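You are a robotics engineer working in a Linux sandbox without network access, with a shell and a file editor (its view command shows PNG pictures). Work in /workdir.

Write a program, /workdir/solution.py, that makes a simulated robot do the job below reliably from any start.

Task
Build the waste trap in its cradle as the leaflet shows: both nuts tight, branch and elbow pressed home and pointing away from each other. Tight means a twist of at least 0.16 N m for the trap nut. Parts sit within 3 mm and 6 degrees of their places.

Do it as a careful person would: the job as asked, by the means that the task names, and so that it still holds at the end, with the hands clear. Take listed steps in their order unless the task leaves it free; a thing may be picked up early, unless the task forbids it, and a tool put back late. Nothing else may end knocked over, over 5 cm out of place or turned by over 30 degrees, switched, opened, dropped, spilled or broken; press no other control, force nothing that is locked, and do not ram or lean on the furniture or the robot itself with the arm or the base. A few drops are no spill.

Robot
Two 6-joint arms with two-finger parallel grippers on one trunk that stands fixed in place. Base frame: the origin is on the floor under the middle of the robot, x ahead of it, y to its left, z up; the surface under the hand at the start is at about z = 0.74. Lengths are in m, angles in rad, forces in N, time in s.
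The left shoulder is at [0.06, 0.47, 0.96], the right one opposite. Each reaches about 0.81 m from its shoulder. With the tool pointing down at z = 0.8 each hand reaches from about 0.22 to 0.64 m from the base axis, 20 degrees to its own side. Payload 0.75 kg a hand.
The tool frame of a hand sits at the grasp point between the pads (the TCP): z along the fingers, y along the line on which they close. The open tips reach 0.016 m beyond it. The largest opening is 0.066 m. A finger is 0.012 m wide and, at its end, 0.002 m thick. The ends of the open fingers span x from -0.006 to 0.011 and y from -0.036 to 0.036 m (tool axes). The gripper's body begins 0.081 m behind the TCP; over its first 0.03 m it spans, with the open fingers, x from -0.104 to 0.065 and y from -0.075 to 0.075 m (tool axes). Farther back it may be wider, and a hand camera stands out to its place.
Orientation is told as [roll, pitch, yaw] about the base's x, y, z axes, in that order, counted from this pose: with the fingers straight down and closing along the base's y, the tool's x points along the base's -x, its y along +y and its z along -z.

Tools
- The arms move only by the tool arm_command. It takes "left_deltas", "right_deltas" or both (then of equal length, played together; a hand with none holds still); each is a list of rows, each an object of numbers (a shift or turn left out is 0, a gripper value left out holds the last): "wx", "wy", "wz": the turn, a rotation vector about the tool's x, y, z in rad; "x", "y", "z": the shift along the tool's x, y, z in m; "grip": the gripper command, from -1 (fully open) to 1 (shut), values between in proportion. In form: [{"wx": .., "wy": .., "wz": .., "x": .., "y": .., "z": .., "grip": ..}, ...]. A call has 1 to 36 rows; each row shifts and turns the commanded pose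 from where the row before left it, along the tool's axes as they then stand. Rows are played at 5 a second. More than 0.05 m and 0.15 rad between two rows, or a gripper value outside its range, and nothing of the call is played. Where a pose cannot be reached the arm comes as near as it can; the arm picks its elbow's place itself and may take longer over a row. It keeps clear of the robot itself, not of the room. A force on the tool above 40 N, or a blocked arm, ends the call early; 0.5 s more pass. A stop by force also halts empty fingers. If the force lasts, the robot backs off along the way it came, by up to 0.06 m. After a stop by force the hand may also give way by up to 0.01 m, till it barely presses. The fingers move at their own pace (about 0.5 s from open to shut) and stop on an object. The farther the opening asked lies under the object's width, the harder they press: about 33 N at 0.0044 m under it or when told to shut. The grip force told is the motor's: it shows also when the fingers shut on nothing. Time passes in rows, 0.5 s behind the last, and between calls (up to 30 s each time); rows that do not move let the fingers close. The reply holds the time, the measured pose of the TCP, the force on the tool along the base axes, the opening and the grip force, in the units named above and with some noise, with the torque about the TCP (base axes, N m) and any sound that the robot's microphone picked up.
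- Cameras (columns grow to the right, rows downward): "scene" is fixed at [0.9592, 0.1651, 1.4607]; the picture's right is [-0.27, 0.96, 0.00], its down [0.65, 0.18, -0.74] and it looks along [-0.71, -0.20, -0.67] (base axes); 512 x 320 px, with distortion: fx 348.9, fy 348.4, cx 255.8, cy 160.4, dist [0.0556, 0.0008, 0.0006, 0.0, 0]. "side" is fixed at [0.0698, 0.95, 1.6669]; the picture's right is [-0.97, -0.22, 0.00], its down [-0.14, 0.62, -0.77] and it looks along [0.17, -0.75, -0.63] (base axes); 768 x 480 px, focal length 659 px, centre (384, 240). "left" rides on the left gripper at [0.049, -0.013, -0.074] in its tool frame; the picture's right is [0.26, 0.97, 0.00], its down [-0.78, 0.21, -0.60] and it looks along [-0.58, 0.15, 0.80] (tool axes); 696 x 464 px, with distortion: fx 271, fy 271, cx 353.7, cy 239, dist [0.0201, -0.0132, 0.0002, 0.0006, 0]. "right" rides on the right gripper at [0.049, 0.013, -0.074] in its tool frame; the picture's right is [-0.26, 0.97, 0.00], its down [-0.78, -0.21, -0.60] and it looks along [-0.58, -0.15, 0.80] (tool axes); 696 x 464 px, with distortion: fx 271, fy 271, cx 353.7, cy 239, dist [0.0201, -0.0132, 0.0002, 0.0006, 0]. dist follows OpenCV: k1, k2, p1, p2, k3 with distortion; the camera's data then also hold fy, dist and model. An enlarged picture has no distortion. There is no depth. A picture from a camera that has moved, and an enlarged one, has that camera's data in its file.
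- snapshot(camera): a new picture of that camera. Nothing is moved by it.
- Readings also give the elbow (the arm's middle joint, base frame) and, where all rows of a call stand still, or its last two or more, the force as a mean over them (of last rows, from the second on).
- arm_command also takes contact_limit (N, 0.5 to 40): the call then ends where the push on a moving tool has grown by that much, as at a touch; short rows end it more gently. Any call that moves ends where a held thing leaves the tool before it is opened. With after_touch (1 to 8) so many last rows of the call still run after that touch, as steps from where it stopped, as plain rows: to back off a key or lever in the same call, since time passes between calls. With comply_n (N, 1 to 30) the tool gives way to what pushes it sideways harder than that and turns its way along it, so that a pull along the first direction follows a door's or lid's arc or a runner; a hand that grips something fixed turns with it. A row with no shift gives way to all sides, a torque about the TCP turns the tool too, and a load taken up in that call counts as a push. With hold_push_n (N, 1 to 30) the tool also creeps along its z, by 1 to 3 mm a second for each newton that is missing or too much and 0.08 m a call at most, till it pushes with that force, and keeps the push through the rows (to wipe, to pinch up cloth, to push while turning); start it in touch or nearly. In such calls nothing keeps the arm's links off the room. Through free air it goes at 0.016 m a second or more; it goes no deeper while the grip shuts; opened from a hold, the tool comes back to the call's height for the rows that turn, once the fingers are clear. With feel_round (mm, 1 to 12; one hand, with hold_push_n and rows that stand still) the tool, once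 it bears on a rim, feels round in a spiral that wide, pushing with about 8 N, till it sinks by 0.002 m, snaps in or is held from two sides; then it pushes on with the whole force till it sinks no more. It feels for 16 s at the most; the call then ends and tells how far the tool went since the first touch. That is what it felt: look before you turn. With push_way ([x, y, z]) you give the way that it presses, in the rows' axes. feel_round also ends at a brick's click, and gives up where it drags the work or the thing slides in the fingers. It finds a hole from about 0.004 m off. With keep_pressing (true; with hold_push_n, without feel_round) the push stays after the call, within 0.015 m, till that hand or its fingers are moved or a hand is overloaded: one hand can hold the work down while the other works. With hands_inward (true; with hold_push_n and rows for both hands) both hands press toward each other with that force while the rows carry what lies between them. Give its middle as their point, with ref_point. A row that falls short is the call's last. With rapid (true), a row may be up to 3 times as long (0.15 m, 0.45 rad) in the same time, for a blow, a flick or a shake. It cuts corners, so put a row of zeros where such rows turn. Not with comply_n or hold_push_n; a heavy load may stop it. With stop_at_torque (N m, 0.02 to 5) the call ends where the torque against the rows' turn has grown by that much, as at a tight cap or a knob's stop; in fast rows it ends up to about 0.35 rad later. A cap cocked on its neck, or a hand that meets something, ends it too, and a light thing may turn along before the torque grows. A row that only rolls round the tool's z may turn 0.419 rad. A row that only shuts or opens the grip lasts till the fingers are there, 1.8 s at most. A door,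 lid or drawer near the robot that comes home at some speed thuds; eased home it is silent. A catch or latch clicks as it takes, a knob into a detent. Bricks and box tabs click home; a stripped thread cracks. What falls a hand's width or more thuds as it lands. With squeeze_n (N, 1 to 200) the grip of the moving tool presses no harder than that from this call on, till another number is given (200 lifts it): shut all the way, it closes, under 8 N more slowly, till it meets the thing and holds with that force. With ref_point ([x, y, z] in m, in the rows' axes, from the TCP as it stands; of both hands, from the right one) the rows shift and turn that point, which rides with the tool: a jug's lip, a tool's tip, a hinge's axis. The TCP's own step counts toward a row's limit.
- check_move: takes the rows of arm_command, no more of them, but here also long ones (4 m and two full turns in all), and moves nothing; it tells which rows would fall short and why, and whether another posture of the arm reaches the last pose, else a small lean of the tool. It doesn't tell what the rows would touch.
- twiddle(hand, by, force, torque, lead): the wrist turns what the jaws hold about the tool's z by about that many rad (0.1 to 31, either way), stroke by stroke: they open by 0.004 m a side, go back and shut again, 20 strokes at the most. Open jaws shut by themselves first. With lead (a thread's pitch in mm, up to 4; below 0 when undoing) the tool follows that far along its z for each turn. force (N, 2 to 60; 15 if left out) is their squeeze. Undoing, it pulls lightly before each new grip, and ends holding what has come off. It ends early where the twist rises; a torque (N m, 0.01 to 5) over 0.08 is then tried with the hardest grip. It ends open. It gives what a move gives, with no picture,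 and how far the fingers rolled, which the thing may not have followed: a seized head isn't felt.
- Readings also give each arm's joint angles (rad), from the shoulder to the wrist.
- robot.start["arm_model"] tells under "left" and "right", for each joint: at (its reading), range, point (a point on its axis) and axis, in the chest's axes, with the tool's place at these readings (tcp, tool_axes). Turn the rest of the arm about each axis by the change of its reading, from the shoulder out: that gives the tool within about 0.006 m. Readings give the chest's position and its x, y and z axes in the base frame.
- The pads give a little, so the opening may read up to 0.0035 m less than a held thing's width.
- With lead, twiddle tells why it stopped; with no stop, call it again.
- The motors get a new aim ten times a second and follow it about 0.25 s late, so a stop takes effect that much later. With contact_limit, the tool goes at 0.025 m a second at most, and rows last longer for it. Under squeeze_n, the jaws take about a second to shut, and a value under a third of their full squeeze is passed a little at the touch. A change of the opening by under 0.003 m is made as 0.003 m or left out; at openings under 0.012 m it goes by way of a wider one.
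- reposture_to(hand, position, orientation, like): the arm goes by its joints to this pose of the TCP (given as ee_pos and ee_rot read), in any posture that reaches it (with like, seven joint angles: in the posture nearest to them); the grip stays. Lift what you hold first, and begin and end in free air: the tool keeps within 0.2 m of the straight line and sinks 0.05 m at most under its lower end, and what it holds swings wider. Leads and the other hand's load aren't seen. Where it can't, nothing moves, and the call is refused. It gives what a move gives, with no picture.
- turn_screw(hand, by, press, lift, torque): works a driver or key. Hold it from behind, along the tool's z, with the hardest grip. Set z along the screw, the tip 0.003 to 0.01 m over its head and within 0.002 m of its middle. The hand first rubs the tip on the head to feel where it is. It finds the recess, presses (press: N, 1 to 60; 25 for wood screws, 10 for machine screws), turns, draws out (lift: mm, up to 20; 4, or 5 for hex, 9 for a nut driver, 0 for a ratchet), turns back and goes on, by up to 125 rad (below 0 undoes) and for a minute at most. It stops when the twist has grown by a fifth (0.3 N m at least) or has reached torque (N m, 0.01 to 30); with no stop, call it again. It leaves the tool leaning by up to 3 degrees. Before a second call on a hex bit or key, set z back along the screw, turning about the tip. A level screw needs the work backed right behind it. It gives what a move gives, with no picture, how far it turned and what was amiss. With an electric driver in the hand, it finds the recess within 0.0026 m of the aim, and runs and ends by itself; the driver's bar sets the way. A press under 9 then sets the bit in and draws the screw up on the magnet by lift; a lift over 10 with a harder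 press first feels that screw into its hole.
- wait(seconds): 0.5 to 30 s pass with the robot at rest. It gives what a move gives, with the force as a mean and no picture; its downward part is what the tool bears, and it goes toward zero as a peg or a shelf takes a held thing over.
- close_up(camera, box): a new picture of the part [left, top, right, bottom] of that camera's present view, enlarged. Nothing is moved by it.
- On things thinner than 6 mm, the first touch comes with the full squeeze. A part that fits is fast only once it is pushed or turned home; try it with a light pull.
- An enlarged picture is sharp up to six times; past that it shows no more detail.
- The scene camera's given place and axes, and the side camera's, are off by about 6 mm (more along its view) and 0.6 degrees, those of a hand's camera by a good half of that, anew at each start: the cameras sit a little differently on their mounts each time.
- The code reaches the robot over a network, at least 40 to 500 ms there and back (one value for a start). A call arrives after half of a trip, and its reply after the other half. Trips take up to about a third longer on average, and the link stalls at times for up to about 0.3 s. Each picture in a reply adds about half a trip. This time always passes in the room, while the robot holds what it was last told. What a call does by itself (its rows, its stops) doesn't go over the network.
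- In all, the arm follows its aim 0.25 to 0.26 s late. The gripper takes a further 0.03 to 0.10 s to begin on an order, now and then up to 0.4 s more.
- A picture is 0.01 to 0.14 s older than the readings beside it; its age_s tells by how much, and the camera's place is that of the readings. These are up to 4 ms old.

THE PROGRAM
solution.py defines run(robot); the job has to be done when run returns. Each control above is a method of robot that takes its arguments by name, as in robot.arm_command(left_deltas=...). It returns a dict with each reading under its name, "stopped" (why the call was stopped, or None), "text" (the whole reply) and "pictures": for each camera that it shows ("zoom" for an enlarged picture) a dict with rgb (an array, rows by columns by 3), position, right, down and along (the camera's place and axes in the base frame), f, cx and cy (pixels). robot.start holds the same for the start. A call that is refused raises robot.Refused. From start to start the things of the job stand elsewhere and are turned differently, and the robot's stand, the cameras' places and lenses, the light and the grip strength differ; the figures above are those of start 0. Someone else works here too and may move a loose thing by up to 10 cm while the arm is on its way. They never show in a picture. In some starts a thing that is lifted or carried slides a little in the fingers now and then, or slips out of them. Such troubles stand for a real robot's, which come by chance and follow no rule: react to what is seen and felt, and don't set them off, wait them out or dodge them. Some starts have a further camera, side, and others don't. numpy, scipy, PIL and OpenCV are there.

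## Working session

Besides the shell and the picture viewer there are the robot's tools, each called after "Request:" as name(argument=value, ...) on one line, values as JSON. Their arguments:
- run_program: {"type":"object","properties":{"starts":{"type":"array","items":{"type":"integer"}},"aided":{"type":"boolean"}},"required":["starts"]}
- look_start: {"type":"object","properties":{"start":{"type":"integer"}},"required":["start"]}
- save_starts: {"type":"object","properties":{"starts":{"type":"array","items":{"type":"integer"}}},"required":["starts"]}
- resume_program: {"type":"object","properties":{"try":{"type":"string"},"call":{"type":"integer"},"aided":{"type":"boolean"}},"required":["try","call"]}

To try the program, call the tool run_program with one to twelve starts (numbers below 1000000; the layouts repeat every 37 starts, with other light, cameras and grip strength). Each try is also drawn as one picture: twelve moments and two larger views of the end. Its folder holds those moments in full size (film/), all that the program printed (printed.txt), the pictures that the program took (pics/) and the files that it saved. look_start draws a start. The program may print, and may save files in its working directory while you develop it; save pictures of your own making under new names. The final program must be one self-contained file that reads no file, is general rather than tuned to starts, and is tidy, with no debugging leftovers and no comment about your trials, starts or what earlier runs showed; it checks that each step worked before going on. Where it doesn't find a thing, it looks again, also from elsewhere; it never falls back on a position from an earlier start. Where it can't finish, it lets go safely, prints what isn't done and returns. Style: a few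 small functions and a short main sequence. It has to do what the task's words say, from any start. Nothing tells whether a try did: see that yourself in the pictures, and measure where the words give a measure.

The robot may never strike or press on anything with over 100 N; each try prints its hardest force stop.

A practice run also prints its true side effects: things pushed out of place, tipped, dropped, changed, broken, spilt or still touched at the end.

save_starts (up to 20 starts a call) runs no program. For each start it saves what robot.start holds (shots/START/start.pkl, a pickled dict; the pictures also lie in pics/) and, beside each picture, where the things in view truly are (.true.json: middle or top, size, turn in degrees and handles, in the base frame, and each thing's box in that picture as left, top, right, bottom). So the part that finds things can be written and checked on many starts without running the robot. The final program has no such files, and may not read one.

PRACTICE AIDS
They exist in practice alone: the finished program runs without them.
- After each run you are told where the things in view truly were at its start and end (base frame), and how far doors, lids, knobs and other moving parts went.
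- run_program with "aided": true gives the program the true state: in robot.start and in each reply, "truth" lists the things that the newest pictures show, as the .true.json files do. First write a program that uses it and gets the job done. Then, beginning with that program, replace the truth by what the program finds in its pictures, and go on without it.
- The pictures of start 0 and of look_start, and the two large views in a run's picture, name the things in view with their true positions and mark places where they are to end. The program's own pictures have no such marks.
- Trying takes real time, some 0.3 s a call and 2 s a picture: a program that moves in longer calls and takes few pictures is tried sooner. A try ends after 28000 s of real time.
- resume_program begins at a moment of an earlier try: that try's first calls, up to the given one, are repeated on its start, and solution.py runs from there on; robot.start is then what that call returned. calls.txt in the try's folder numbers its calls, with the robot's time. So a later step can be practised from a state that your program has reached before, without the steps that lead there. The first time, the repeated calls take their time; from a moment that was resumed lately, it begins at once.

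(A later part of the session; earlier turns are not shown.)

```bash
cd /workdir && cat src/60_finding.py src/70_planning.py
```

```text
# ---------------------------------------------------------------- finding the parts

ANY_TURN = pose(Rotation.random(5000, random_state=0).as_matrix())
WIDE = (90, 0, 606, 344)
BEND_BELLY = box_points((-22, -60, -70), (22, 60, -38))


def resting(view, shape, point, turns):
    """Poses of a shape that rests on the board with its middle in line with a point."""
    heights = BOARD - .003 - ((shape.skin[::4] - shape.middle) @ turns[:, 2, :3].T).min(0)
    return shift(view.ground(view.project(point), heights)) @ turns @ shift(-shape.middle)


def outline_guesses(view, shape, point, blob, count=40):
    """The resting poses whose outlines agree best with a blob."""
    poses = resting(view, shape, point, ANY_TURN if shape in (BRANCH, ELBOW) else ANY_TURN[:1500])
    facing = shift(view.eye) @ swing(Z, point - view.eye)
    cell = 4 * MM / norm(point - view.eye)
    local = apply(inv(facing) @ poses, shape.skin)
    u, v = np.moveaxis(np.int32(local[..., :2] / local[..., 2:] / cell + 18).clip(0, 35), -1, 0)
    outlines = np.zeros((len(poses), 36, 36), bool)
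    outlines[np.arange(len(poses))[:, None], u, v] = True
    outlines = np.float32(ndimage.binary_closing(outlines, np.ones((1, 2, 2)))).reshape(len(poses), -1)
    moves, cells = np.mgrid[-4:5, -4:5].reshape(2, -1).T, np.mgrid[-17.5:18, -17.5:18].reshape(2, -1).T
    rays = np.insert((moves[:, None] + cells) * cell, 2, 1, axis=-1)
    seen = np.float32(view.sample(blob, apply(facing, rays)))
    shared = outlines @ seen.T
    overlap = shared / (outlines.sum(1)[:, None] + seen.sum(1) - shared)
    return [Thing(shape, shift(facing[:3, :2] @ moves[overlap[i].argmax()] * 4 * MM) @ poses[i])
            for i in np.argsort(-overlap.max(1))[:count]]


def credit(view, thing, score, blob, known):
    """How well a fitted thing explains a blob; nothing if it does not rest on the bench."""
    lowest = apply(thing.at, thing.shape.skin)[:, 2].min()
    covered = (view.cover(thing) & blob).sum() / max(blob.sum(), 1)
    rests = TABLE - .012 < lowest < BOARD + .022
    return score * min(covered / .85, 1) * min(view.share(thing, known) / .7, 1) * rests


def identify(view, point, shapes, known):
    """Which of the shapes makes the blob at a point, and how it lies."""
    found = blobs(view, known, WASHER in shapes)
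    if not found:
        return None
    point, blob = min(found, key=lambda blob: norm(blob[0] - point))
    results = []
    for lying in (False, True):
        for shape in shapes:
            if lying:
                guesses = best_of([result for guess in outline_guesses(view, shape, point, blob)
                                   for result in view.slide(guess, .006, known, (-.12, 0, .12))], 8)
            else:
                upright = resting(view, shape, point, np.eye(4)[None])[0]
                guesses = view.slide(Thing(shape, upright), .06, known)
                guesses += [result for guess, _ in guesses for result in view.slide(guess, .02, known)]
            for guess, _ in guesses:
                thing, score = view.refine(guess, known)
                results.append((thing, credit(view, thing, score, blob, known)))
        for thing, score in best_of(results, 1):
            log('identify', lying, point, [(NAMES[t.shape], round(c, 2)) for t, c in best_of(results, 4)])
            if score > (.47 if lying else .63):
                return view.roll(thing, known)[0] if thing.shape is BRANCH else thing
    return None


def blobs(view, known, red):
    """Pale or red patches over the table that nothing known explains: their places and pixels."""
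    pixels = np.dstack(np.meshgrid(*map(np.arange, view.free.shape[::-1])))
    ground = view.ground(pixels, BOARD)
    ahead, across, _ = np.moveaxis(apply(inv(known[0].at), ground), -1, 0)
    area = ((ground - view.eye) @ view.at[:3, 2] / view.f) ** 2
    mask = view.red.copy() if red else np.uint8(view.paleness > .5)
    mask &= (view.ground(pixels, PLATFORM[1][2])[..., 0] > PLATFORM[1][0] + .008) & (np.abs(across) < .5) & (ahead > -.3)
    labels = cv2.connectedComponents(mask)[1]
    beyond, cut = (np.bincount(labels.ravel(), weights.ravel())[labels] for weights in (
        area * (ahead > .2), 1 - cv2.erode(view.free, np.ones((3, 3)))))
    mask &= ~((beyond > np.where(cut > 0, 5e-4, 6e-3)) & (ahead > .14))
    cv2.fillConvexPoly(mask, cv2.convexHull(np.int32(view.project(apply(known[0].at, BEND_BELLY)).clip(-2e4, 2e4))), 0)
    for thing in known:
        mask &= 1 - view.cover(thing, 3 * MM)
    count, labels = cv2.connectedComponents(mask if red else cv2.morphologyEx(mask, cv2.MORPH_OPEN, np.ones((3, 3))))
    sizes = np.bincount(labels.ravel(), area.ravel(), count)
    return [(view.ground(pixels[labels == i].mean(0), BOARD + .025), np.uint8(labels == i))
            for i in 1 + np.argsort(-sizes[1:]) if sizes[i] > 1.5e-4]


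def relook(bench, arm, thing, span=.03):
    """Corrects a thing's pose from a new picture. Tells whether it is there, or None if it is hidden."""
    view, others = arm.look(apply(thing.at, thing.shape.skin), span * .7 + .006), bench.around(thing)
    if view.share(thing, others) < .3:
        return None
    seen, score = view.track(thing, others, span)
    if thing.shape is BRANCH:
        seen, score = view.roll(seen, others)
    there = is_real(view, seen, score)
    log('relook', NAMES[thing.shape], there, '%.2f' % score, (seen.middle - thing.middle) * 1e3, seen.middle * 1e3); draw(view, [seen], 'relook')
    if there:
        thing.at = seen.at
    return there


def is_real(view, thing, score):
    """Whether a fit is good and has its shape's colour."""
    pixels = (view.cover(thing) & view.free) > 0
    coloured = view.red if thing.shape is WASHER else view.paleness > .35
    return bool(score > .45 and pixels.any() and coloured[pixels].mean() > .1)


def inspect(bench, spot, distance=.27, swivel=0, arm=None):
    """Looks at a spot, forgets the parts that have left it, and makes out those that are new there."""
    arm = arm or bench.nearest_arm(spot)
    arm.grip(OPEN)
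    bench.travel(arm, bench.viewpoint(arm, spot, distance, 0, swivel))
    for thing in list(bench.loose):
        if norm(thing.middle - spot) < .1 and relook(bench, arm, thing) is False:
            bench.loose.remove(thing)
    if not bench.missing():
        return
    view = arm.look(box=WIDE); draw(view, bench.things(), 'wide')
    for red in (True, False):
        for point, _ in blobs(view, bench.things(), red):
            shapes = [shape for shape in bench.missing() if (shape is WASHER) == red]
            if shapes and norm(point - spot) < .16:
                zoom = arm.look(point + .06 * np.r_[np.eye(3), -np.eye(3)], .015)
                thing = identify(zoom, point, shapes, bench.things()); draw(zoom, [thing] if thing else [], 'ident')
                if thing and all(other.distance(apply(thing.at, thing.shape.skin)).min() > -.002 or
                                 norm(other.middle - thing.middle) > .035 for other in bench.things()):
                    bench.loose.append(thing)


def survey(bench, start, enough=lambda: False):
    """Looks over the bench, outward from a point and then from other sides, till all parts are known."""
    spots = [apply(bench.bend.at, [x, y, -.085]) for x in (-.14, -.02, .1) for y in (-.3, -.1, .1, .3)]
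    for swivel, distance in ((0, .3), (40, .24), (-40, .24)):
        if enough():
            return
        queue, spot = list(spots), start
        while queue and bench.missing():
            spot = queue.pop(int(np.argmin([norm((other - spot) * [1, 2, 1]) for other in queue])))
            inspect(bench, spot, distance, swivel)


def locate(bench, shape, near):
    """A loose part of a shape, freshly seen; the one nearest to a point if there are two."""
    def loose():
        return sorted((thing for thing in bench.loose if thing.shape is shape), key=lambda t: norm(t.middle - near))

    for _ in range(3):
        survey(bench, near, loose)
        if not loose():
            break
        thing = loose()[0]
        inspect(bench, thing.middle, .2)
        if thing in bench.loose:
            return thing
        near = thing.middle
    raise Trouble("it is nowhere to be seen")


def find_bend(bench):
    """Finds the bend in wide pictures of the bench, roughly."""
    for y in (.07, -.07, .2, -.2):
        spot = np.array([.47, y, .82])
        arm = bench.nearest_arm(spot)
        bench.travel(arm, bench.viewpoint(arm, spot, .33))
        view = arm.look(box=WIDE)
        guesses = [result for x in np.arange(.34, .68, .08) for y in np.arange(-.28, .3, .08) for result in
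                   view.slide(Thing(BEND, shift([x, y, RIM])), .045, spins=(-.3, -.15, 0, .15, .3))]
        for guess, _ in best_of(guesses, 4):
            view = arm.look(apply(guess.at, BEND.skin), .04)
            seen, score = view.track(guess)
            log('find bend', score, view.share(seen), seen.at[:3, 3]); draw(view, [seen], 'bend')
            if score > .62 and view.share(seen) > .7 and seen.at[2, 2] > .98 and abs(seen.at[2, 3] - RIM) < .03:
                bench.bend.at = shift([*seen.at[:2, 3], RIM]) @ turn(Z, np.arctan(seen.at[1, 0] / seen.at[0, 0]))
                return
    raise Trouble("the bend is nowhere to be seen")


def calibrate(bench):
    """Finds the offsets of the joints and the true place of the bend. Tells on which side its blue band is."""
    sights, blue = [], np.zeros(2)
    for arm in bench.arms:
        backdrops = []
        for distance, tilt, swivel, roll in ((.24, 0, 0, 0), (.17, 30, 40, 0), (.17, 10, 0, 90), (.17, 10, 0, -90),
                                             (.17, 30, -40, 0), (.15, 20, 0, 0)):
            bench.travel(arm, bench.viewpoint(arm, bench.bend.middle, distance, tilt, swivel, roll))
            if len(backdrops) < 2:
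                backdrops.append(arm.look(box=(150, 140, 546, 404)))
                if len(backdrops) == 2:
                    arm.find_fingers(backdrops)
            view = arm.look(apply(bench.bend.at, BEND.skin), .03)
            seen, score = view.track(bench.bend, span=.04)
            log('bend', score, (seen.at[:3, 3] - bench.bend.at[:3, 3]) * 1e3)
            if score > .62:
                sights.append((arm, arm.q, inv(view.at) @ seen.at))
                adjust(bench, sights)
                for i, y in enumerate((.045, -.045)):
                    band = apply(seen.at, [0, y, -.025])
                    blue[i] += view.sample(view.paleness, band + .024 * unit((view.eye - band) * [1, 1, 0]))
    log('blue', blue)
    if len(sights) < 6:
        raise Trouble("the bend can't be seen well enough")
    return 1 if blue[0] > blue[1] else -1


def adjust(bench, sights):
    """Sets the joint offsets and the bend's pose that agree best with all sights of it."""
    def misfit(x):
        bias, bend = dict(zip(bench.arms, x[:12].reshape(2, 6))), shift(x[12:15]) @ turn(Z, x[15])
        errors = np.array([inv(bend) @ arm.kin.tool(q + bias[arm]) @ arm.mount @ seen for arm, q, seen in sights])
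        return np.r_[errors[:, :3, 3].ravel() / MM, rotvec(errors).ravel() / (.5 * DEG),
                     x[:12] / np.tile([.015, .008, .012, .04, .025, .04], 2), (x[14] - RIM) / .002]

    x = np.r_[np.zeros(12), bench.bend.at[:3, 3], 0]
    fit = least_squares(misfit, x, loss="soft_l1", x_scale=.01); x = fit.x
    if len(sights) > 10: log('calib', x * 1e3, np.sqrt(np.mean(fit.fun ** 2)))
    bench.arms[0].bias, bench.arms[1].bias = x[:12].reshape(2, 6)
    bench.bend.at = shift(x[12:15]) @ turn(Z, x[15])


# ---------------------------------------------------------------- choosing a grasp

# A part meets its base at the pose `entry` (in the base's frame), and the hand carries it `depth` farther.
Seat = collections.namedtuple("Seat", "base entry depth")
Grasp = collections.namedtuple("Grasp", "arm at width wrist")

AROUND = turn(Z, np.arange(0, 360, 15) * DEG)
BACK = shift(-.045 * Z)
PAD = np.array([3, 0, 5]) * MM
OPENING = {LONG_PIPE: .058, SHORT_PIPE: .058, WASHER: .016, NUT: OPEN, BRANCH: OPEN, ELBOW: OPEN}
STATIONS = {  # round stretches that the pads can hold: middle, axis, diameter, turns about the axis
    LONG_PIPE: [((0, 0, 84), Z, 40, AROUND)], SHORT_PIPE: [((0, 0, 53), Z, 40, AROUND)],
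    NUT: [((0, 0, 15), Z, 56, AROUND)],
    BRANCH: [((0, 0, 12), Z, 50, AROUND), ((0, 0, 32), Z, 46, AROUND), ((0, 0, 57), Z, 52, AROUND)],
    ELBOW: [((0, 0, 12), Z, 50, AROUND), ((35, 0, 46), X, 48, AROUND), ((8, 0, 38), Z, 45, AROUND[::12])]}


@functools.cache
def grasps(shape):
    """Tool poses in a part's frame at which the fingers can take it, and the part's width at each."""
    if shape is WASHER:
        tilts = np.arange(-30, 46, 7.5) * DEG
        corner = np.outer(4.2 + 2.5 * np.tanh(4 * tilts), X) * MM + .016 * Z
        pinches = np.concatenate([shift([0, y, .0042]) @ leaning(tilts) @ shift(-corner) for y in (.0222, -.0222)])
        poses = (AROUND[:, None] @ pinches).reshape(-1, 4, 4)
        return poses, np.full(len(poses), .0036)
    poses, widths = [], []
    for middle, axis, width, turns in STATIONS[shape]:
        tools = (shift(np.multiply(middle, MM)) @ swing(Z, axis) @ turns[:, None]
                 @ leaning(np.arange(-180, 180, 7.5) * DEG) @ shift(-PAD)).reshape(-1, 4, 4)
        tools = tools[shape.distance(apply(tools, hand_points((width + 2) * MM))).min(1) > 0]
        for back in (0, .012, .024, .036):
            tools = tools[shape.distance(apply(tools, hand_points(OPENING[shape]) - back * Z)).min(1) > .0025]
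        poses.append(tools)
        widths += [width * MM] * len(tools)
    return np.concatenate(poses), np.array(widths)


def trouble_of(bench, arm, stages, gap, target, skip=()):
    """For series of tool poses (stages x options): how awkward each is, and the wrist's better bend."""
    ease = np.array([arm.kin.ease(stages, wrist).min(0) for wrist in (1, -1)])
    cost = np.where(ease.max(0) > .15, 3 * (1 - ease.max(0).clip(0, 1.2) / 1.2) ** 2, np.inf)
    for stage in stages[:2]:
        reached = np.isfinite(cost)
        if reached.any():
            room = bench.clearance(stage[reached], hand_points(gap), skip, slack=.008)
            cost[reached] += np.where(room > -.002, ((.012 - room).clip(0) / .007) ** 2, np.inf)
    reached = np.isfinite(cost)
    cost[reached] += 1.5 * bench.shaded(apply(stages[0][reached], arm.mount[:3, 3]), target)
    return cost, 1 - 2 * ease.argmax(0)


def placing(bench, arm, shape, grasp, seat, skip=()):
    """For grasps: how awkward the best way to the seat is, with the tool's pose at the entry and its wrist."""
    entry = seat.base.at @ seat.entry
    tools = (entry @ AROUND[:, None] @ grasp).reshape(-1, 4, 4)
    deep = shift(-seat.depth * Z) @ tools
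    cost, wrist = trouble_of(bench, arm, np.array([deep, deep @ BACK, shift(.02 * Z) @ tools]), OPENING[shape],
                             entry[:3, 3], skip + (seat.base,) * (shape is WASHER))
    cost = cost.reshape(len(AROUND), -1) + (shape in (BRANCH, ELBOW)) * .3 * (1 - AROUND[:, :1, 0])
    best = cost.argmin(0) * len(grasp) + np.arange(len(grasp))
    return cost.min(0), tools[best], wrist[best]


def plan(bench, thing, seat):
    """The arm and grasp that suit both the part where it lies and its seat."""
    poses, widths = grasps(thing.shape)
    tilts = np.arctan2(-poses[:, 2, 0], -poses[:, 2, 2])
    tools, options = thing.at @ poses, []
    for arm in bench.arms:
        cost, wrist = trouble_of(bench, arm, np.array([tools, tools @ BACK, shift(.03 * Z) @ tools]),
                                 OPENING[thing.shape], thing.middle, (thing,))
        cost += np.sqrt(1 + ((tilts - 12 * DEG) / (20 * DEG)) ** 2) * .5 + .6 * (tilts < 0)
        chosen = [i for i in np.argsort(cost)[:100] if np.isfinite(cost[i])]
        if chosen:
            cost = cost[chosen] + placing(bench, arm, thing.shape, poses[chosen], seat, (thing,))[0]
            i = chosen[cost.argmin()]
            options.append((Grasp(arm, poses[i], widths[i], wrist[i]), -cost.min()))
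    for grasp, merit in best_of(options, 1):
        log('plan', NAMES[thing.shape], grasp.arm.name, 'cost %.1f' % -merit, 'pitch %.0f' % (np.arctan2(-grasp.at[2, 0], -grasp.at[2, 2]) / DEG), 'lean %.0f' % (np.arccos(-(thing.at @ grasp.at)[2, 2]) / DEG), apply(grasp.at, PAD) * 1e3, grasp.wrist)
        if np.isfinite(merit):
            return grasp
    raise Trouble("no hand can take it to its seat")
```

```bash
cd /workdir && cat dev/rec.py dev/xlib.py dev/x9.py dev/x10.py dev/x11.py dev/x12.py dev/x13.py dev/off.py dev/build.sh
```

```text
import pickle, time
np.set_printoptions(precision=2,suppress=True,linewidth=200)
LOG=open('log.txt','w')
def log(*a): print(*a,file=LOG,flush=True)
def truth(robot):
    out={}
    for t in robot.start['truth'] if isinstance(robot.start['truth'],list) else []:
        out.setdefault(t['name'],[]).append(t)
    return out
NP=[0]
def draw(view,things,tag=''):
    im=view.rgb[...,::-1].copy()
    for th in things:
        P,_=view.visible(th,[o for o in things if o is not th])
        for u in view.project(apply(th.at,P)): cv2.circle(im,tuple(np.rint(u*16).astype(int)),10,(0,255,0),-1,cv2.LINE_AA,4)
    for c in cv2.findContours(view.free,cv2.RETR_LIST,cv2.CHAIN_APPROX_SIMPLE)[0]: cv2.polylines(im,[c],True,(255,0,0))
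    NP[0]+=1; cv2.imwrite(f'v{NP[0]:03d}_{tag}.jpg',im)
def outward(arm,p,tilt,dyaw=0,roll=0):
    d=np.subtract(p,arm.kin.shoulder)
    return shift(p)@turn(Z,np.arctan2(d[1],d[0])+dyaw*DEG)@turn(Y,-tilt*DEG)@TOOL_DOWN@turn(Z,roll*DEG)
def upright(robot,name,near=None):
    ts=[t for t in robot.start['truth'] if t['name']==name]
    if near is not None: ts.sort(key=lambda t:np.linalg.norm(np.subtract(t['centre'][:2],near[:2])))
    t=ts[0]; return shift([t['centre'][0],t['centre'][1],t['foot_top_z'][0]])
def aided_bench(robot):
    b=Bench(robot); B=upright(robot,'trap bend'); B[2,3]=RIM; b.bend=Thing(BEND,B)
    for t in robot.start['truth']:
        sh={'long pipe':LONG_PIPE,'short pipe':SHORT_PIPE,'sealing washer':WASHER,'trap nut':NUT}.get(t['name'])
        if sh: b.loose.append(Thing(sh,shift([t['centre'][0],t['centre'][1],t['foot_top_z'][0]])))
    return b
def save_state(b,tag=''):
    n=b.arms[0].robot._n-1; log('== state',n,tag)
    pickle.dump(dict(arms=[{k:(v.__dict__ if k=='kin' else v) for k,v in a.__dict__.items() if k!='robot'} for a in b.arms],bend=b.bend.at,loose=[(NAMES[t.shape],t.at) for t in b.loose],built=[(NAMES[t.shape],t.at) for t in b.built]),open('state%d.pkl'%n,'wb'))
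def load_state(robot,path):
    d=pickle.load(open(path,'rb')); b=Bench.__new__(Bench); b.arms=[]; S={v:k for k,v in NAMES.items()}
    for x in d['arms']:
        a=Arm.__new__(Arm); a.__dict__.update(x); a.kin=Kinematics.__new__(Kinematics); a.kin.__dict__.update(x['kin']); a.robot=robot; b.arms.append(a)
    b.bend=Thing(BEND,d['bend']); b.loose=[Thing(S[n],T) for n,T in d['loose']]; b.built=[Thing(S[n],T) for n,T in d['built']]; return b
NAMES={LONG_PIPE:'long',SHORT_PIPE:'short',WASHER:'washer',NUT:'nut',BRANCH:'branch',ELBOW:'elbow',BEND:'bend'}
def st(arm,tag=''):
    r=arm.reply; n=arm.name
    log(tag,'t',r['t'],'tcp',arm.tool[:3,3]*1e3,'lead',((arm.aim-arm.q)*1e3).round(),'F',r[n+'_contact_force'],'M',r[n+'_moment'],'gap',r[n+'_finger_gap'],r[n+'_finger_force'],r['stopped'] or '',*[l for l in r['text'].split('\n') if 'sound' in l or 'heard' in l])
def guard(f):
    def run(robot):
        try: f(robot)
        except Exception: import traceback; log(traceback.format_exc())
    return run
def grasp_round(h,tilt,zc): return shift(h*Z)@leaning(tilt)@shift([-.003,0,-zc])
def heading(arm,p): d=p-arm.kin.shoulder; return np.arctan2(d[1],d[0])
def level(T): return shift(T[:3,3])
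def pick(b,arm,th,G,az,squeeze,gap=0):
    T=level(th.at)@turn(Z,az)@G; H=T@shift(-.045*Z)
    b.travel(arm,arm.joints(H,1)); v=arm.look(apply(th.at,th.shape.skin)); s,sc=v.track(th); draw(v,[s],'pre')
    log('pick',sc,(s.at[:3,3]-th.at[:3,3])*1e3,s.at[:3,2]/DEG)
    T=shift(s.middle-th.middle)@T; arm.settle(T@shift(-.03*Z),2*MM); arm.settle(T,1.5*MM); st(arm,'at')
    arm.grip(gap,squeeze_n=squeeze); st(arm,'shut'); rel=Thing(th.shape,inv(arm.tool)@s.at); b.loose.remove(th)
    arm.glide(arm.line(shift(.05*Z)@arm.tool))
    g=Thing(th.shape,arm.tool@rel.at); v=arm.look(apply(g.at,th.shape.skin)); s,sc=v.track(g,span=.01); draw(v,[s],'held')
    log('held',sc,(inv(arm.tool)@s.at)[:3,3]*1e3,rel.at[:3,3]*1e3,(inv(arm.tool)@s.at)[:3,2]/DEG); return Thing(th.shape,inv(arm.tool)@s.at)
def sight(b,arm,held,base,seat):
    """base: Thing, seat: pose in base frame"""
    g=Thing(held.shape,arm.tool@held.at); S=base.at@seat
    v=arm.look(np.vstack([apply(g.at,g.shape.skin),apply(S,WASHER.skin-.02*Z)]),.015)
    s,sc=v.fit(g,[base]); t,tc=v.track(base,[s],span=.008); s,sc=v.fit(s,[t]); draw(v,[s,t],'align')
    held.at=inv(arm.tool)@s.at; S=t.at@seat
    e=apply(inv(S),s.at[:3,3]); log('  sight %.2f %.2f'%(sc,tc),'foot',e*1e3,'tilt',s.at[:2,2]/DEG,'base',(t.at[:3,3]-base.at[:3,3])*1e3,t.at[:2,2]/DEG); return s,t,S
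def aligned(arm,s,S,h,axis=Z):
    R=about(s.at[:3,3],swing(s.at[:3,2],axis)); return shift(S[:3,3]+h*axis-s.at[:3,3])@R@arm.tool
def push(arm,T,F):
    q=arm.joints(T); arm.play([q+np.where(q>arm.q,arm.lead[0],arm.lead[1])*[0,1,1,0,0,0]+arm.kin.jacobian(q)[:3].T@(-F*Z)/STIFFNESS]*2)
def down(arm,T,d,pace=.002): arm.glide(arm.line(shift(-d*Z)@pose(T[:3,:3],[*T[:2,3],arm.tool[2,3]]),pace),free=False); st(arm,'down')
def find_ring(b,arm,pipe,shape=WASHER):
    L=pipe.shape.high[2]-.004
    v=arm.look(apply(pipe.at,pipe.shape.skin),.012); p,_=v.fit(pipe,[b.bend])
    r=[v.fit(Thing(shape,p.at@shift(h*Z)),[b.bend,p],freedom=(.004,.3)) for h in np.arange(.03,L+.004,.005)]
    s,sc=max(r,key=lambda x:x[1]); draw(v,[s,p,b.bend],'ring'); log('RING %.2f'%sc,apply(inv(p.at),s.at[:3,3])*1e3,s.at[:2,2]/DEG); return s
def ring(b,arm,pipe,tag='ring'):
    L=pipe.shape.high[2]-.004
    v=arm.look(apply(pipe.at,pipe.shape.skin),.012); p,_=v.fit(pipe,[b.bend])
    r=[v.of_red.fit(Thing(WASHER,p.at@shift(h*Z)),[b.bend,p],freedom=(.004,.3)) for h in np.arange(.03,L+.004,.005)]
    s,sc=max(r,key=lambda x:x[1]); draw(v,[s,p,b.bend],tag); log('RING %.2f'%sc,apply(inv(p.at),s.at[:3,3])*1e3,s.at[:2,2]/DEG); return s,p
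def sight2(b,arm,held,base,seat):
    g=Thing(held.shape,arm.tool@held.at); S=base.at@seat
    v=arm.look(np.vstack([apply(g.at,g.shape.skin),apply(S,WASHER.skin-.02*Z)]),.015)
    s,sc=v.of_red.fit(g,[base]); t,tc=v.track(base,[s],span=.008); s,sc=v.of_red.fit(s,[t]); draw(v,[s,t],'align')
    held.at=inv(arm.tool)@s.at; S=t.at@seat
    e=apply(inv(S),s.at[:3,3]); log('  sight %.2f %.2f'%(sc,tc),'foot',e*1e3,'tilt',s.at[:2,2]/DEG,'base',(t.at[:3,3]-base.at[:3,3])*1e3,t.at[:2,2]/DEG,'lead',((arm.aim-arm.q)*1e3).round()); return s,t,S
def say(r): log('   >>',[l for l in r['text'].split('\n') if not l.startswith(('left_', 'right_', 'chest', 't:'))])
def nutpos(b,arm,nut,pipe,tag='nut'):
    v=arm.look(np.vstack([apply(nut.at,NUT.skin),apply(nut.at,NUT.skin-.02*Z)]),.012); s,sc=v.track(nut,[pipe],span=.008); draw(v,[s,pipe],tag); log('NUT %.2f'%sc,(s.at[:3,3]-b.bend.at[:3,3])*1e3,s.at[:2,2]/DEG); return s
def arc(arm,T,centre,angle,drop=0,step=.1):
    n=int(abs(angle)/step)+1; f=np.arange(1,n+1)/n
    return arm.joints(shift(-drop*f[:,None]*Z)@about(centre,turn(Z,angle*f))@T)
def ring(b,arm,pipe,tag='ring'):
    L=pipe.shape.high[2]-.004
    v=arm.look(apply(pipe.at,pipe.shape.skin),.012); p,_=v.fit(pipe,[b.bend])
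    r=[v.of_red.fit(Thing(WASHER,p.at@shift(h*Z)),[b.bend,p],freedom=(.004,.3)) for h in np.arange(.03,L+.004,.005)]
    s,sc=max(r,key=lambda x:x[1]); draw(v,[s,p,b.bend],tag); log('RING %.2f'%sc,apply(inv(p.at),s.at[:3,3])*1e3,s.at[:2,2]/DEG); return s,p
def sight2(b,arm,held,base,seat):
    g=Thing(held.shape,arm.tool@held.at); S=base.at@seat
    v=arm.look(np.vstack([apply(g.at,g.shape.skin),apply(S,WASHER.skin-.02*Z)]),.015)
    s,sc=v.of_red.fit(g,[base]); t,tc=v.track(base,[s],span=.008); s,sc=v.of_red.fit(s,[t]); draw(v,[s,t],'align')
    held.at=inv(arm.tool)@s.at; S=t.at@seat
    e=apply(inv(S),s.at[:3,3]); log('  sight %.2f %.2f'%(sc,tc),'foot',e*1e3,'tilt',s.at[:2,2]/DEG,'base',(t.at[:3,3]-base.at[:3,3])*1e3,t.at[:2,2]/DEG,'lead',((arm.aim-arm.q)*1e3).round()); return s,t,S
def tip(arm,s): return apply(inv(level(s.at))@arm.tool,[[0,0,.016],[.0085,0,.016]])
@guard
def run(robot):
    b=load_state(robot,'/workdir/runs/016_start0/state69.pkl'); arm=b.arms[0]; pipe=b.built[0]; arm.lead=LEAD.copy()
    th=[t for t in b.loose if t.shape is WASHER and t.at[1,3]>0][0]
    G=shift([0,.0222,.0038])@leaning(10*DEG)@shift([-.004,0,-.016]); A=turn(Z,heading(arm,th.middle))
    arm.grip(.016); T=level(th.at)@A@G; b.travel(arm,arm.joints(shift(.035*Z)@T,1))
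    def see(tag):
        v=arm.look(apply(th.at,WASHER.skin),.015); s,sc=v.of_red.track(th,span=.012); draw(v,[s],tag); th.at=s.at
        e=level(s.at)@A@G@[.004,0,.016,1]-arm.tool@[.004,0,.016,1]; log(tag,'%.2f'%sc,'miss',e[:3]*1e3,'ring',s.at[:3,3]*1e3,s.at[:2,2]/DEG,((arm.aim-arm.q)*1e3).round()); return e[:3]
    see('pre'); arm.glide(arm.line(shift(.008*Z)@level(th.at)@A@G,.006))
    for k in range(8):
        e=see('near')
        if np.hypot(*e[:2])<.002 and abs(e[2])<.0009: break
        arm.nudge(shift(e)@arm.tool,arm.tool[:3,3])
    arm.grip(0,squeeze_n=200); see('shut'); st(arm); held=Thing(WASHER,inv(arm.tool)@th.at); b.loose.remove(th)
    arm.glide(arm.line(shift(.03*Z)@arm.tool)); th.at=arm.tool@held.at; see('up'); held=Thing(WASHER,inv(arm.tool)@th.at)
    seat=shift(.105*Z); S=pipe.at@seat; T0=shift(S[:3,3]+.018*Z)@turn(Z,heading(arm,S[:3,3]))@G
    b.travel(arm,arm.joints(T0,1),held)
    for k in range(12):
        s,t,S=sight2(b,arm,held,pipe,seat); e=apply(inv(S),s.at[:3,3])
        if e[2]<-.002: break
        if e[2]>.009: arm.glide(arm.line(aligned(arm,s,S,.005),.004))
        else: arm.nudge(aligned(arm,s,S,-.004 if np.hypot(*e[:2])<.001 else .002),s.at[:3,3])
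    save_state(b); pickle.dump(held.at,open('held.pkl','wb'))
    st(arm); arm.grip(.016); ring(b,arm,pipe); arm.note(robot.wait(seconds=2)); ring(b,arm,pipe)
@guard
def run(robot):
    b=load_state(robot,'/workdir/runs/024_start0/state36.pkl'); arm=b.arms[0]; pipe=b.built[0]
    arm.grip(.012); arm.glide(arm.line(shift(.02*Z)@arm.tool,.005)); ring(b,arm,pipe); arm.note(robot.wait(seconds=2)); s,p=ring(b,arm,pipe)
    arm.grip(OPEN); G=lambda h: shift(pipe.at[:3,3]+h*Z)@turn(Z,heading(arm,pipe.middle))@leaning(10*DEG)@shift([-.004,0,-.016])
    arm.settle(G(.125),2*MM); arm.grip(.043); s,p=ring(b,arm,pipe)
    if apply(inv(p.at),s.at[:3,3])[2]>.035:
        for h in (.1,.08,.06,.045,.038):
            arm.glide(arm.line(G(h),.004),free=False); st(arm,h); ring(b,arm,pipe)
    arm.grip(OPEN); arm.glide(arm.line(G(.13))); ring(b,arm,pipe); save_state(b)
@guard
def run(robot):
    b=load_state(robot,'/workdir/runs/025_start0/state12.pkl'); arm=b.arms[0]; pipe=b.built[0]
    th=[t for t in b.loose if t.shape is NUT and t.at[1,3]>0][0]; G=grasp_round(.021,0,0)
    held=pick(b,arm,th,G,heading(arm,th.middle),200)
    seat=shift(.105*Z); S=pipe.at@seat; T0=shift(S[:3,3]+.012*Z)@turn(Z,heading(arm,S[:3,3]))@G
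    b.travel(arm,arm.joints(T0,1),held)
    for k in range(12):
        s,t,S=sight(b,arm,held,pipe,seat); e=apply(inv(S),s.at[:3,3])
        if e[2]<-.024: break
        if e[2]>-.008: arm.glide(arm.line(aligned(arm,s,S,-.012),.004))
        elif np.hypot(*e[:2])>.001: arm.nudge(aligned(arm,s,S,-.016),s.at[:3,3])
        else: arm.glide(arm.line(aligned(arm,s,S,-.028),.004),free=False)
    for h in (-.05,-.066,-.074,-.08):
        arm.glide(arm.line(aligned(arm,s,S,h),.004),free=False); st(arm,h); s=nutpos(b,arm,Thing(NUT,arm.tool@held.at),pipe)
    save_state(b)
    for k in range(5):
        r=robot.twiddle(hand='left',by=6.28,force=15,torque=.2,lead=3); arm.note(r); say(r); st(arm); s=nutpos(b,arm,s,pipe)
        if 'twist' in r['text'] and 'ros' in r['text'] and k>2: break
@guard
def run(robot):
    b=load_state(robot,'/workdir/runs/026_start0/state27.pkl'); arm=b.arms[0]; pipe=b.built[0]
    nut=Thing(NUT,b.bend.at@shift([0,.045,-.002])); G=grasp_round(.021,15*DEG,0); h=heading(arm,nut.middle); W=45*DEG
    arm.grip(OPEN); tight=0
    for k in range(30):
        c=nut.at[:3,3]; T=shift(c)@turn(Z,h+W)@G
        if k==0: arm.settle(shift(c)@turn(Z,h)@G,2*MM); arm.glide(arc(arm,arm.tool,c,W))
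        else: arm.glide(arc(arm,shift(c)@turn(Z,h-W)@G,c,2*W))
        v=arm.look(np.vstack([apply(nut.at,NUT.skin),apply(nut.at,NUT.skin-.02*Z)]),.012); s,sc=v.track(nut,[pipe],span=.006); 
        bb,bs=v.fit(b.bend,[s,pipe]); draw(v,[s,bb],'nut'); nut=Thing(NUT,level(s.at)); c=nut.at[:3,3]
        T=shift(c)@turn(Z,h+W)@G; arm.settle(T,1.5*MM,3)
        arm.grip(0,squeeze_n=15); T1=arm.tool; m0=arm.reply['left_moment'][2]
        ok=arm.glide(arc(arm,T1,c,-2*W,.002),free=False); r=arm.reply
        log(k,'t %.0f'%r['t'],'%.2f %.2f'%(sc,bs),'nut',((c-b.bend.at[:3,3])*1e3).round(1),'rel %.1f'%((c-bb.at[:3,3])[2]*1e3),s.at[:2,2]/DEG,'M',m0,r['left_moment'],'F',r['left_contact_force'],((arm.aim-arm.q)*1e3).round().astype(int),r['left_finger_gap'],r['left_finger_force'],*[l for l in r['text'].split('\n') if 'sound' in l or 'heard' in l])
        tight+=abs(r['left_moment'][2])>.25
        arm.grip(OPEN)
        if tight>=2: break
    arm.glide(arm.line(shift(.1*Z)@arm.tool)); b.built.append(nut); save_state(b)
@guard
def run(robot):
    b=Bench(robot); data=dict(truth=robot.start['truth'],views=[])
    def keep(kind,arm,v): data['views'].append(dict(kind=kind,arm=arm.name,rgb=v.rgb,at=v.at,f=v.f,cx=v.centre[0]+.5,cy=v.centre[1]+.5,tool=arm.tool,gap=arm.gap))
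    b.bend=Thing(BEND,shift([.47,0,RIM]))
    for arm,side in zip(b.arms,(1,-1)):
        b.travel(arm,b.viewpoint(arm,np.array([.47,side*.07,.82]),.33)); keep('first',arm,arm.look(box=(90,0,606,344))); log('first',arm.tool[:3,3])
    a=aided_bench(robot); b.bend=a.bend; calibrate(b); data['bend']=b.bend.at; save_state(b)
    parts=[t for t in robot.start['truth'] if t['name'] in ('long pipe','short pipe','trap nut','appliance branch','outlet elbow')]
    targets=[(arm,apply(b.bend.at,[-.05,side*y,-.08])) for arm,side in zip(b.arms[::-1],(-1,1)) for y in (.08,.27)]
    for i,(arm,p) in enumerate(targets):
        b.travel(arm,b.viewpoint(arm,p,.36,0)); keep('survey',arm,arm.look(box=(90,0,606,344))); log('survey',arm.tool[:3,3])
        for t in parts:
            c=np.array(t['centre'])
            if np.argmin([norm(c-q) for _,q in targets])==i: keep(t['name'],arm,arm.look(c+.06*np.r_[np.eye(3),-np.eye(3)],.015))
    pickle.dump(data,open('data.pkl','wb'))
import sys,glob,pickle,time
sys.path.insert(0,'/workdir/dev')
for f in sorted(glob.glob('/workdir/src/*.py')): exec(compile(open(f).read(),f,'exec'))
from mont import mont
np.set_printoptions(precision=2,suppress=True,linewidth=200)
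def log(*a): pass
def load(n,run='028'):
    d=pickle.load(open(f'/workdir/runs/{run}_start{n}/data.pkl','rb'))
    st=pickle.load(open(f'/workdir/shots/{n%37}/start.pkl','rb'))['pictures']
    for v in d['views']: rgb=st[v['arm']]['rgb']; v['view']=View(v,v['at'],Arm.blind_spots(v['tool'],v['gap']),np.percentile(blueness(rgb)[rgb[...,1]>50],20))
    return d
def drawn(view,things,text=''):
    im=view.rgb[...,::-1].copy()
    for th in things:
        P,_=view.visible(th,[o for o in things if o is not th])
        for u in view.project(apply(th.at,P)): cv2.circle(im,tuple(np.rint(u*16).astype(int)),14,(0,255,0),-1,cv2.LINE_AA,4)
    for c in cv2.findContours(view.free,cv2.RETR_LIST,cv2.CHAIN_APPROX_SIMPLE)[0]: cv2.polylines(im,[c],True,(255,0,0))
    cv2.putText(im,text,(5,30),0,1,(0,255,255),2)
    return im
#!/bin/bash
cd /workdir; cat src/*.py "$@" > solution.py
```

```bash
cd /workdir && ls shots/0 shots/0/pics && cat shots/0/pics/000_scene.true.json | head -c 3500; ls runs | tail -5
```

```text
shots/0:
pics
start.pkl

shots/0/pics:
000_left.json
000_left.png
000_left.true.json
000_right.json
000_right.png
000_right.true.json
000_scene.json
000_scene.png
000_scene.true.json
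000_side.json
000_side.png
000_side.true.json
{"time_s": 0.0, "things": [{"name": "long pipe", "centre": [0.421, 0.192, 0.81], "size": [0.04, 0.04, 0.105], "yaw": -56.0, "tilt": 0, "foot_top_z": [0.758, 0.863], "box": [322, 196, 346, 238]}, {"name": "sealing washer", "centre": [0.29, 0.15, 0.771], "size": [0.048, 0.048, 0.007], "yaw": -90.0, "tilt": 0, "foot_top_z": [0.768, 0.775], "box": [311, 179, 330, 193]}, {"name": "short pipe", "centre": [0.231, -0.214, 0.794], "size": [0.04, 0.04, 0.072], "yaw": 109.0, "tilt": 0, "foot_top_z": [0.758, 0.83], "box": [194, 129, 210, 156]}, {"name": "sealing washer", "centre": [0.29, -0.15, 0.771], "size": [0.048, 0.048, 0.007], "yaw": -90.0, "tilt": 0, "foot_top_z": [0.768, 0.775], "box": [207, 160, 224, 172]}, {"name": "trap nut", "centre": [0.261, 0.258, 0.769], "size": [0.056, 0.056, 0.023], "yaw": 30.0, "tilt": 0, "foot_top_z": [0.758, 0.781], "box": [351, 176, 375, 197]}, {"name": "appliance branch", "centre": [0.224, 0.03, 0.777], "size": [0.085, 0.052, 0.064], "yaw": 43.0, "tilt": 88, "foot_top_z": [0.738, 0.817], "box": [268, 151, 299, 174]}, {"name": "trap nut", "centre": [0.488, -0.234, 0.769], "size": [0.056, 0.056, 0.023], "yaw": -174.0, "tilt": 0, "foot_top_z": [0.758, 0.781], "box": [143, 201, 168, 224]}, {"name": "outlet elbow", "centre": [0.327, -0.232, 0.782], "size": [0.068, 0.048, 0.07], "yaw": 158.0, "tilt": 133, "foot_top_z": [0.728, 0.835], "box": [166, 153, 199, 176]}, {"name": "trap bend", "centre": [0.4, 0.0, 0.811], "size": [0.144, 0.054, 0.104], "yaw": -90.0, "tilt": 0, "foot_top_z": [0.758, 0.863], "box": [227, 169, 285, 202]}, {"name": "waste trap board", "centre": [0.36, 0.0, 0.782], "size": [0.7, 0.34, 0.085], "yaw": -90.0, "tilt": 0, "foot_top_z": [0.74, 0.825], "box": [106, 137, 401, 294]}, {"name":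 "leaflet", "centre": [0.686, -0.085, 0.873], "size": [0.42, 0.193, 0.265], "yaw": -96.0, "tilt": 0, "foot_top_z": [0.74, 1.005], "box": [17, 217, 291, 325]}]}028_start5
028_start6
028_start7
028_start8
028_start9
```

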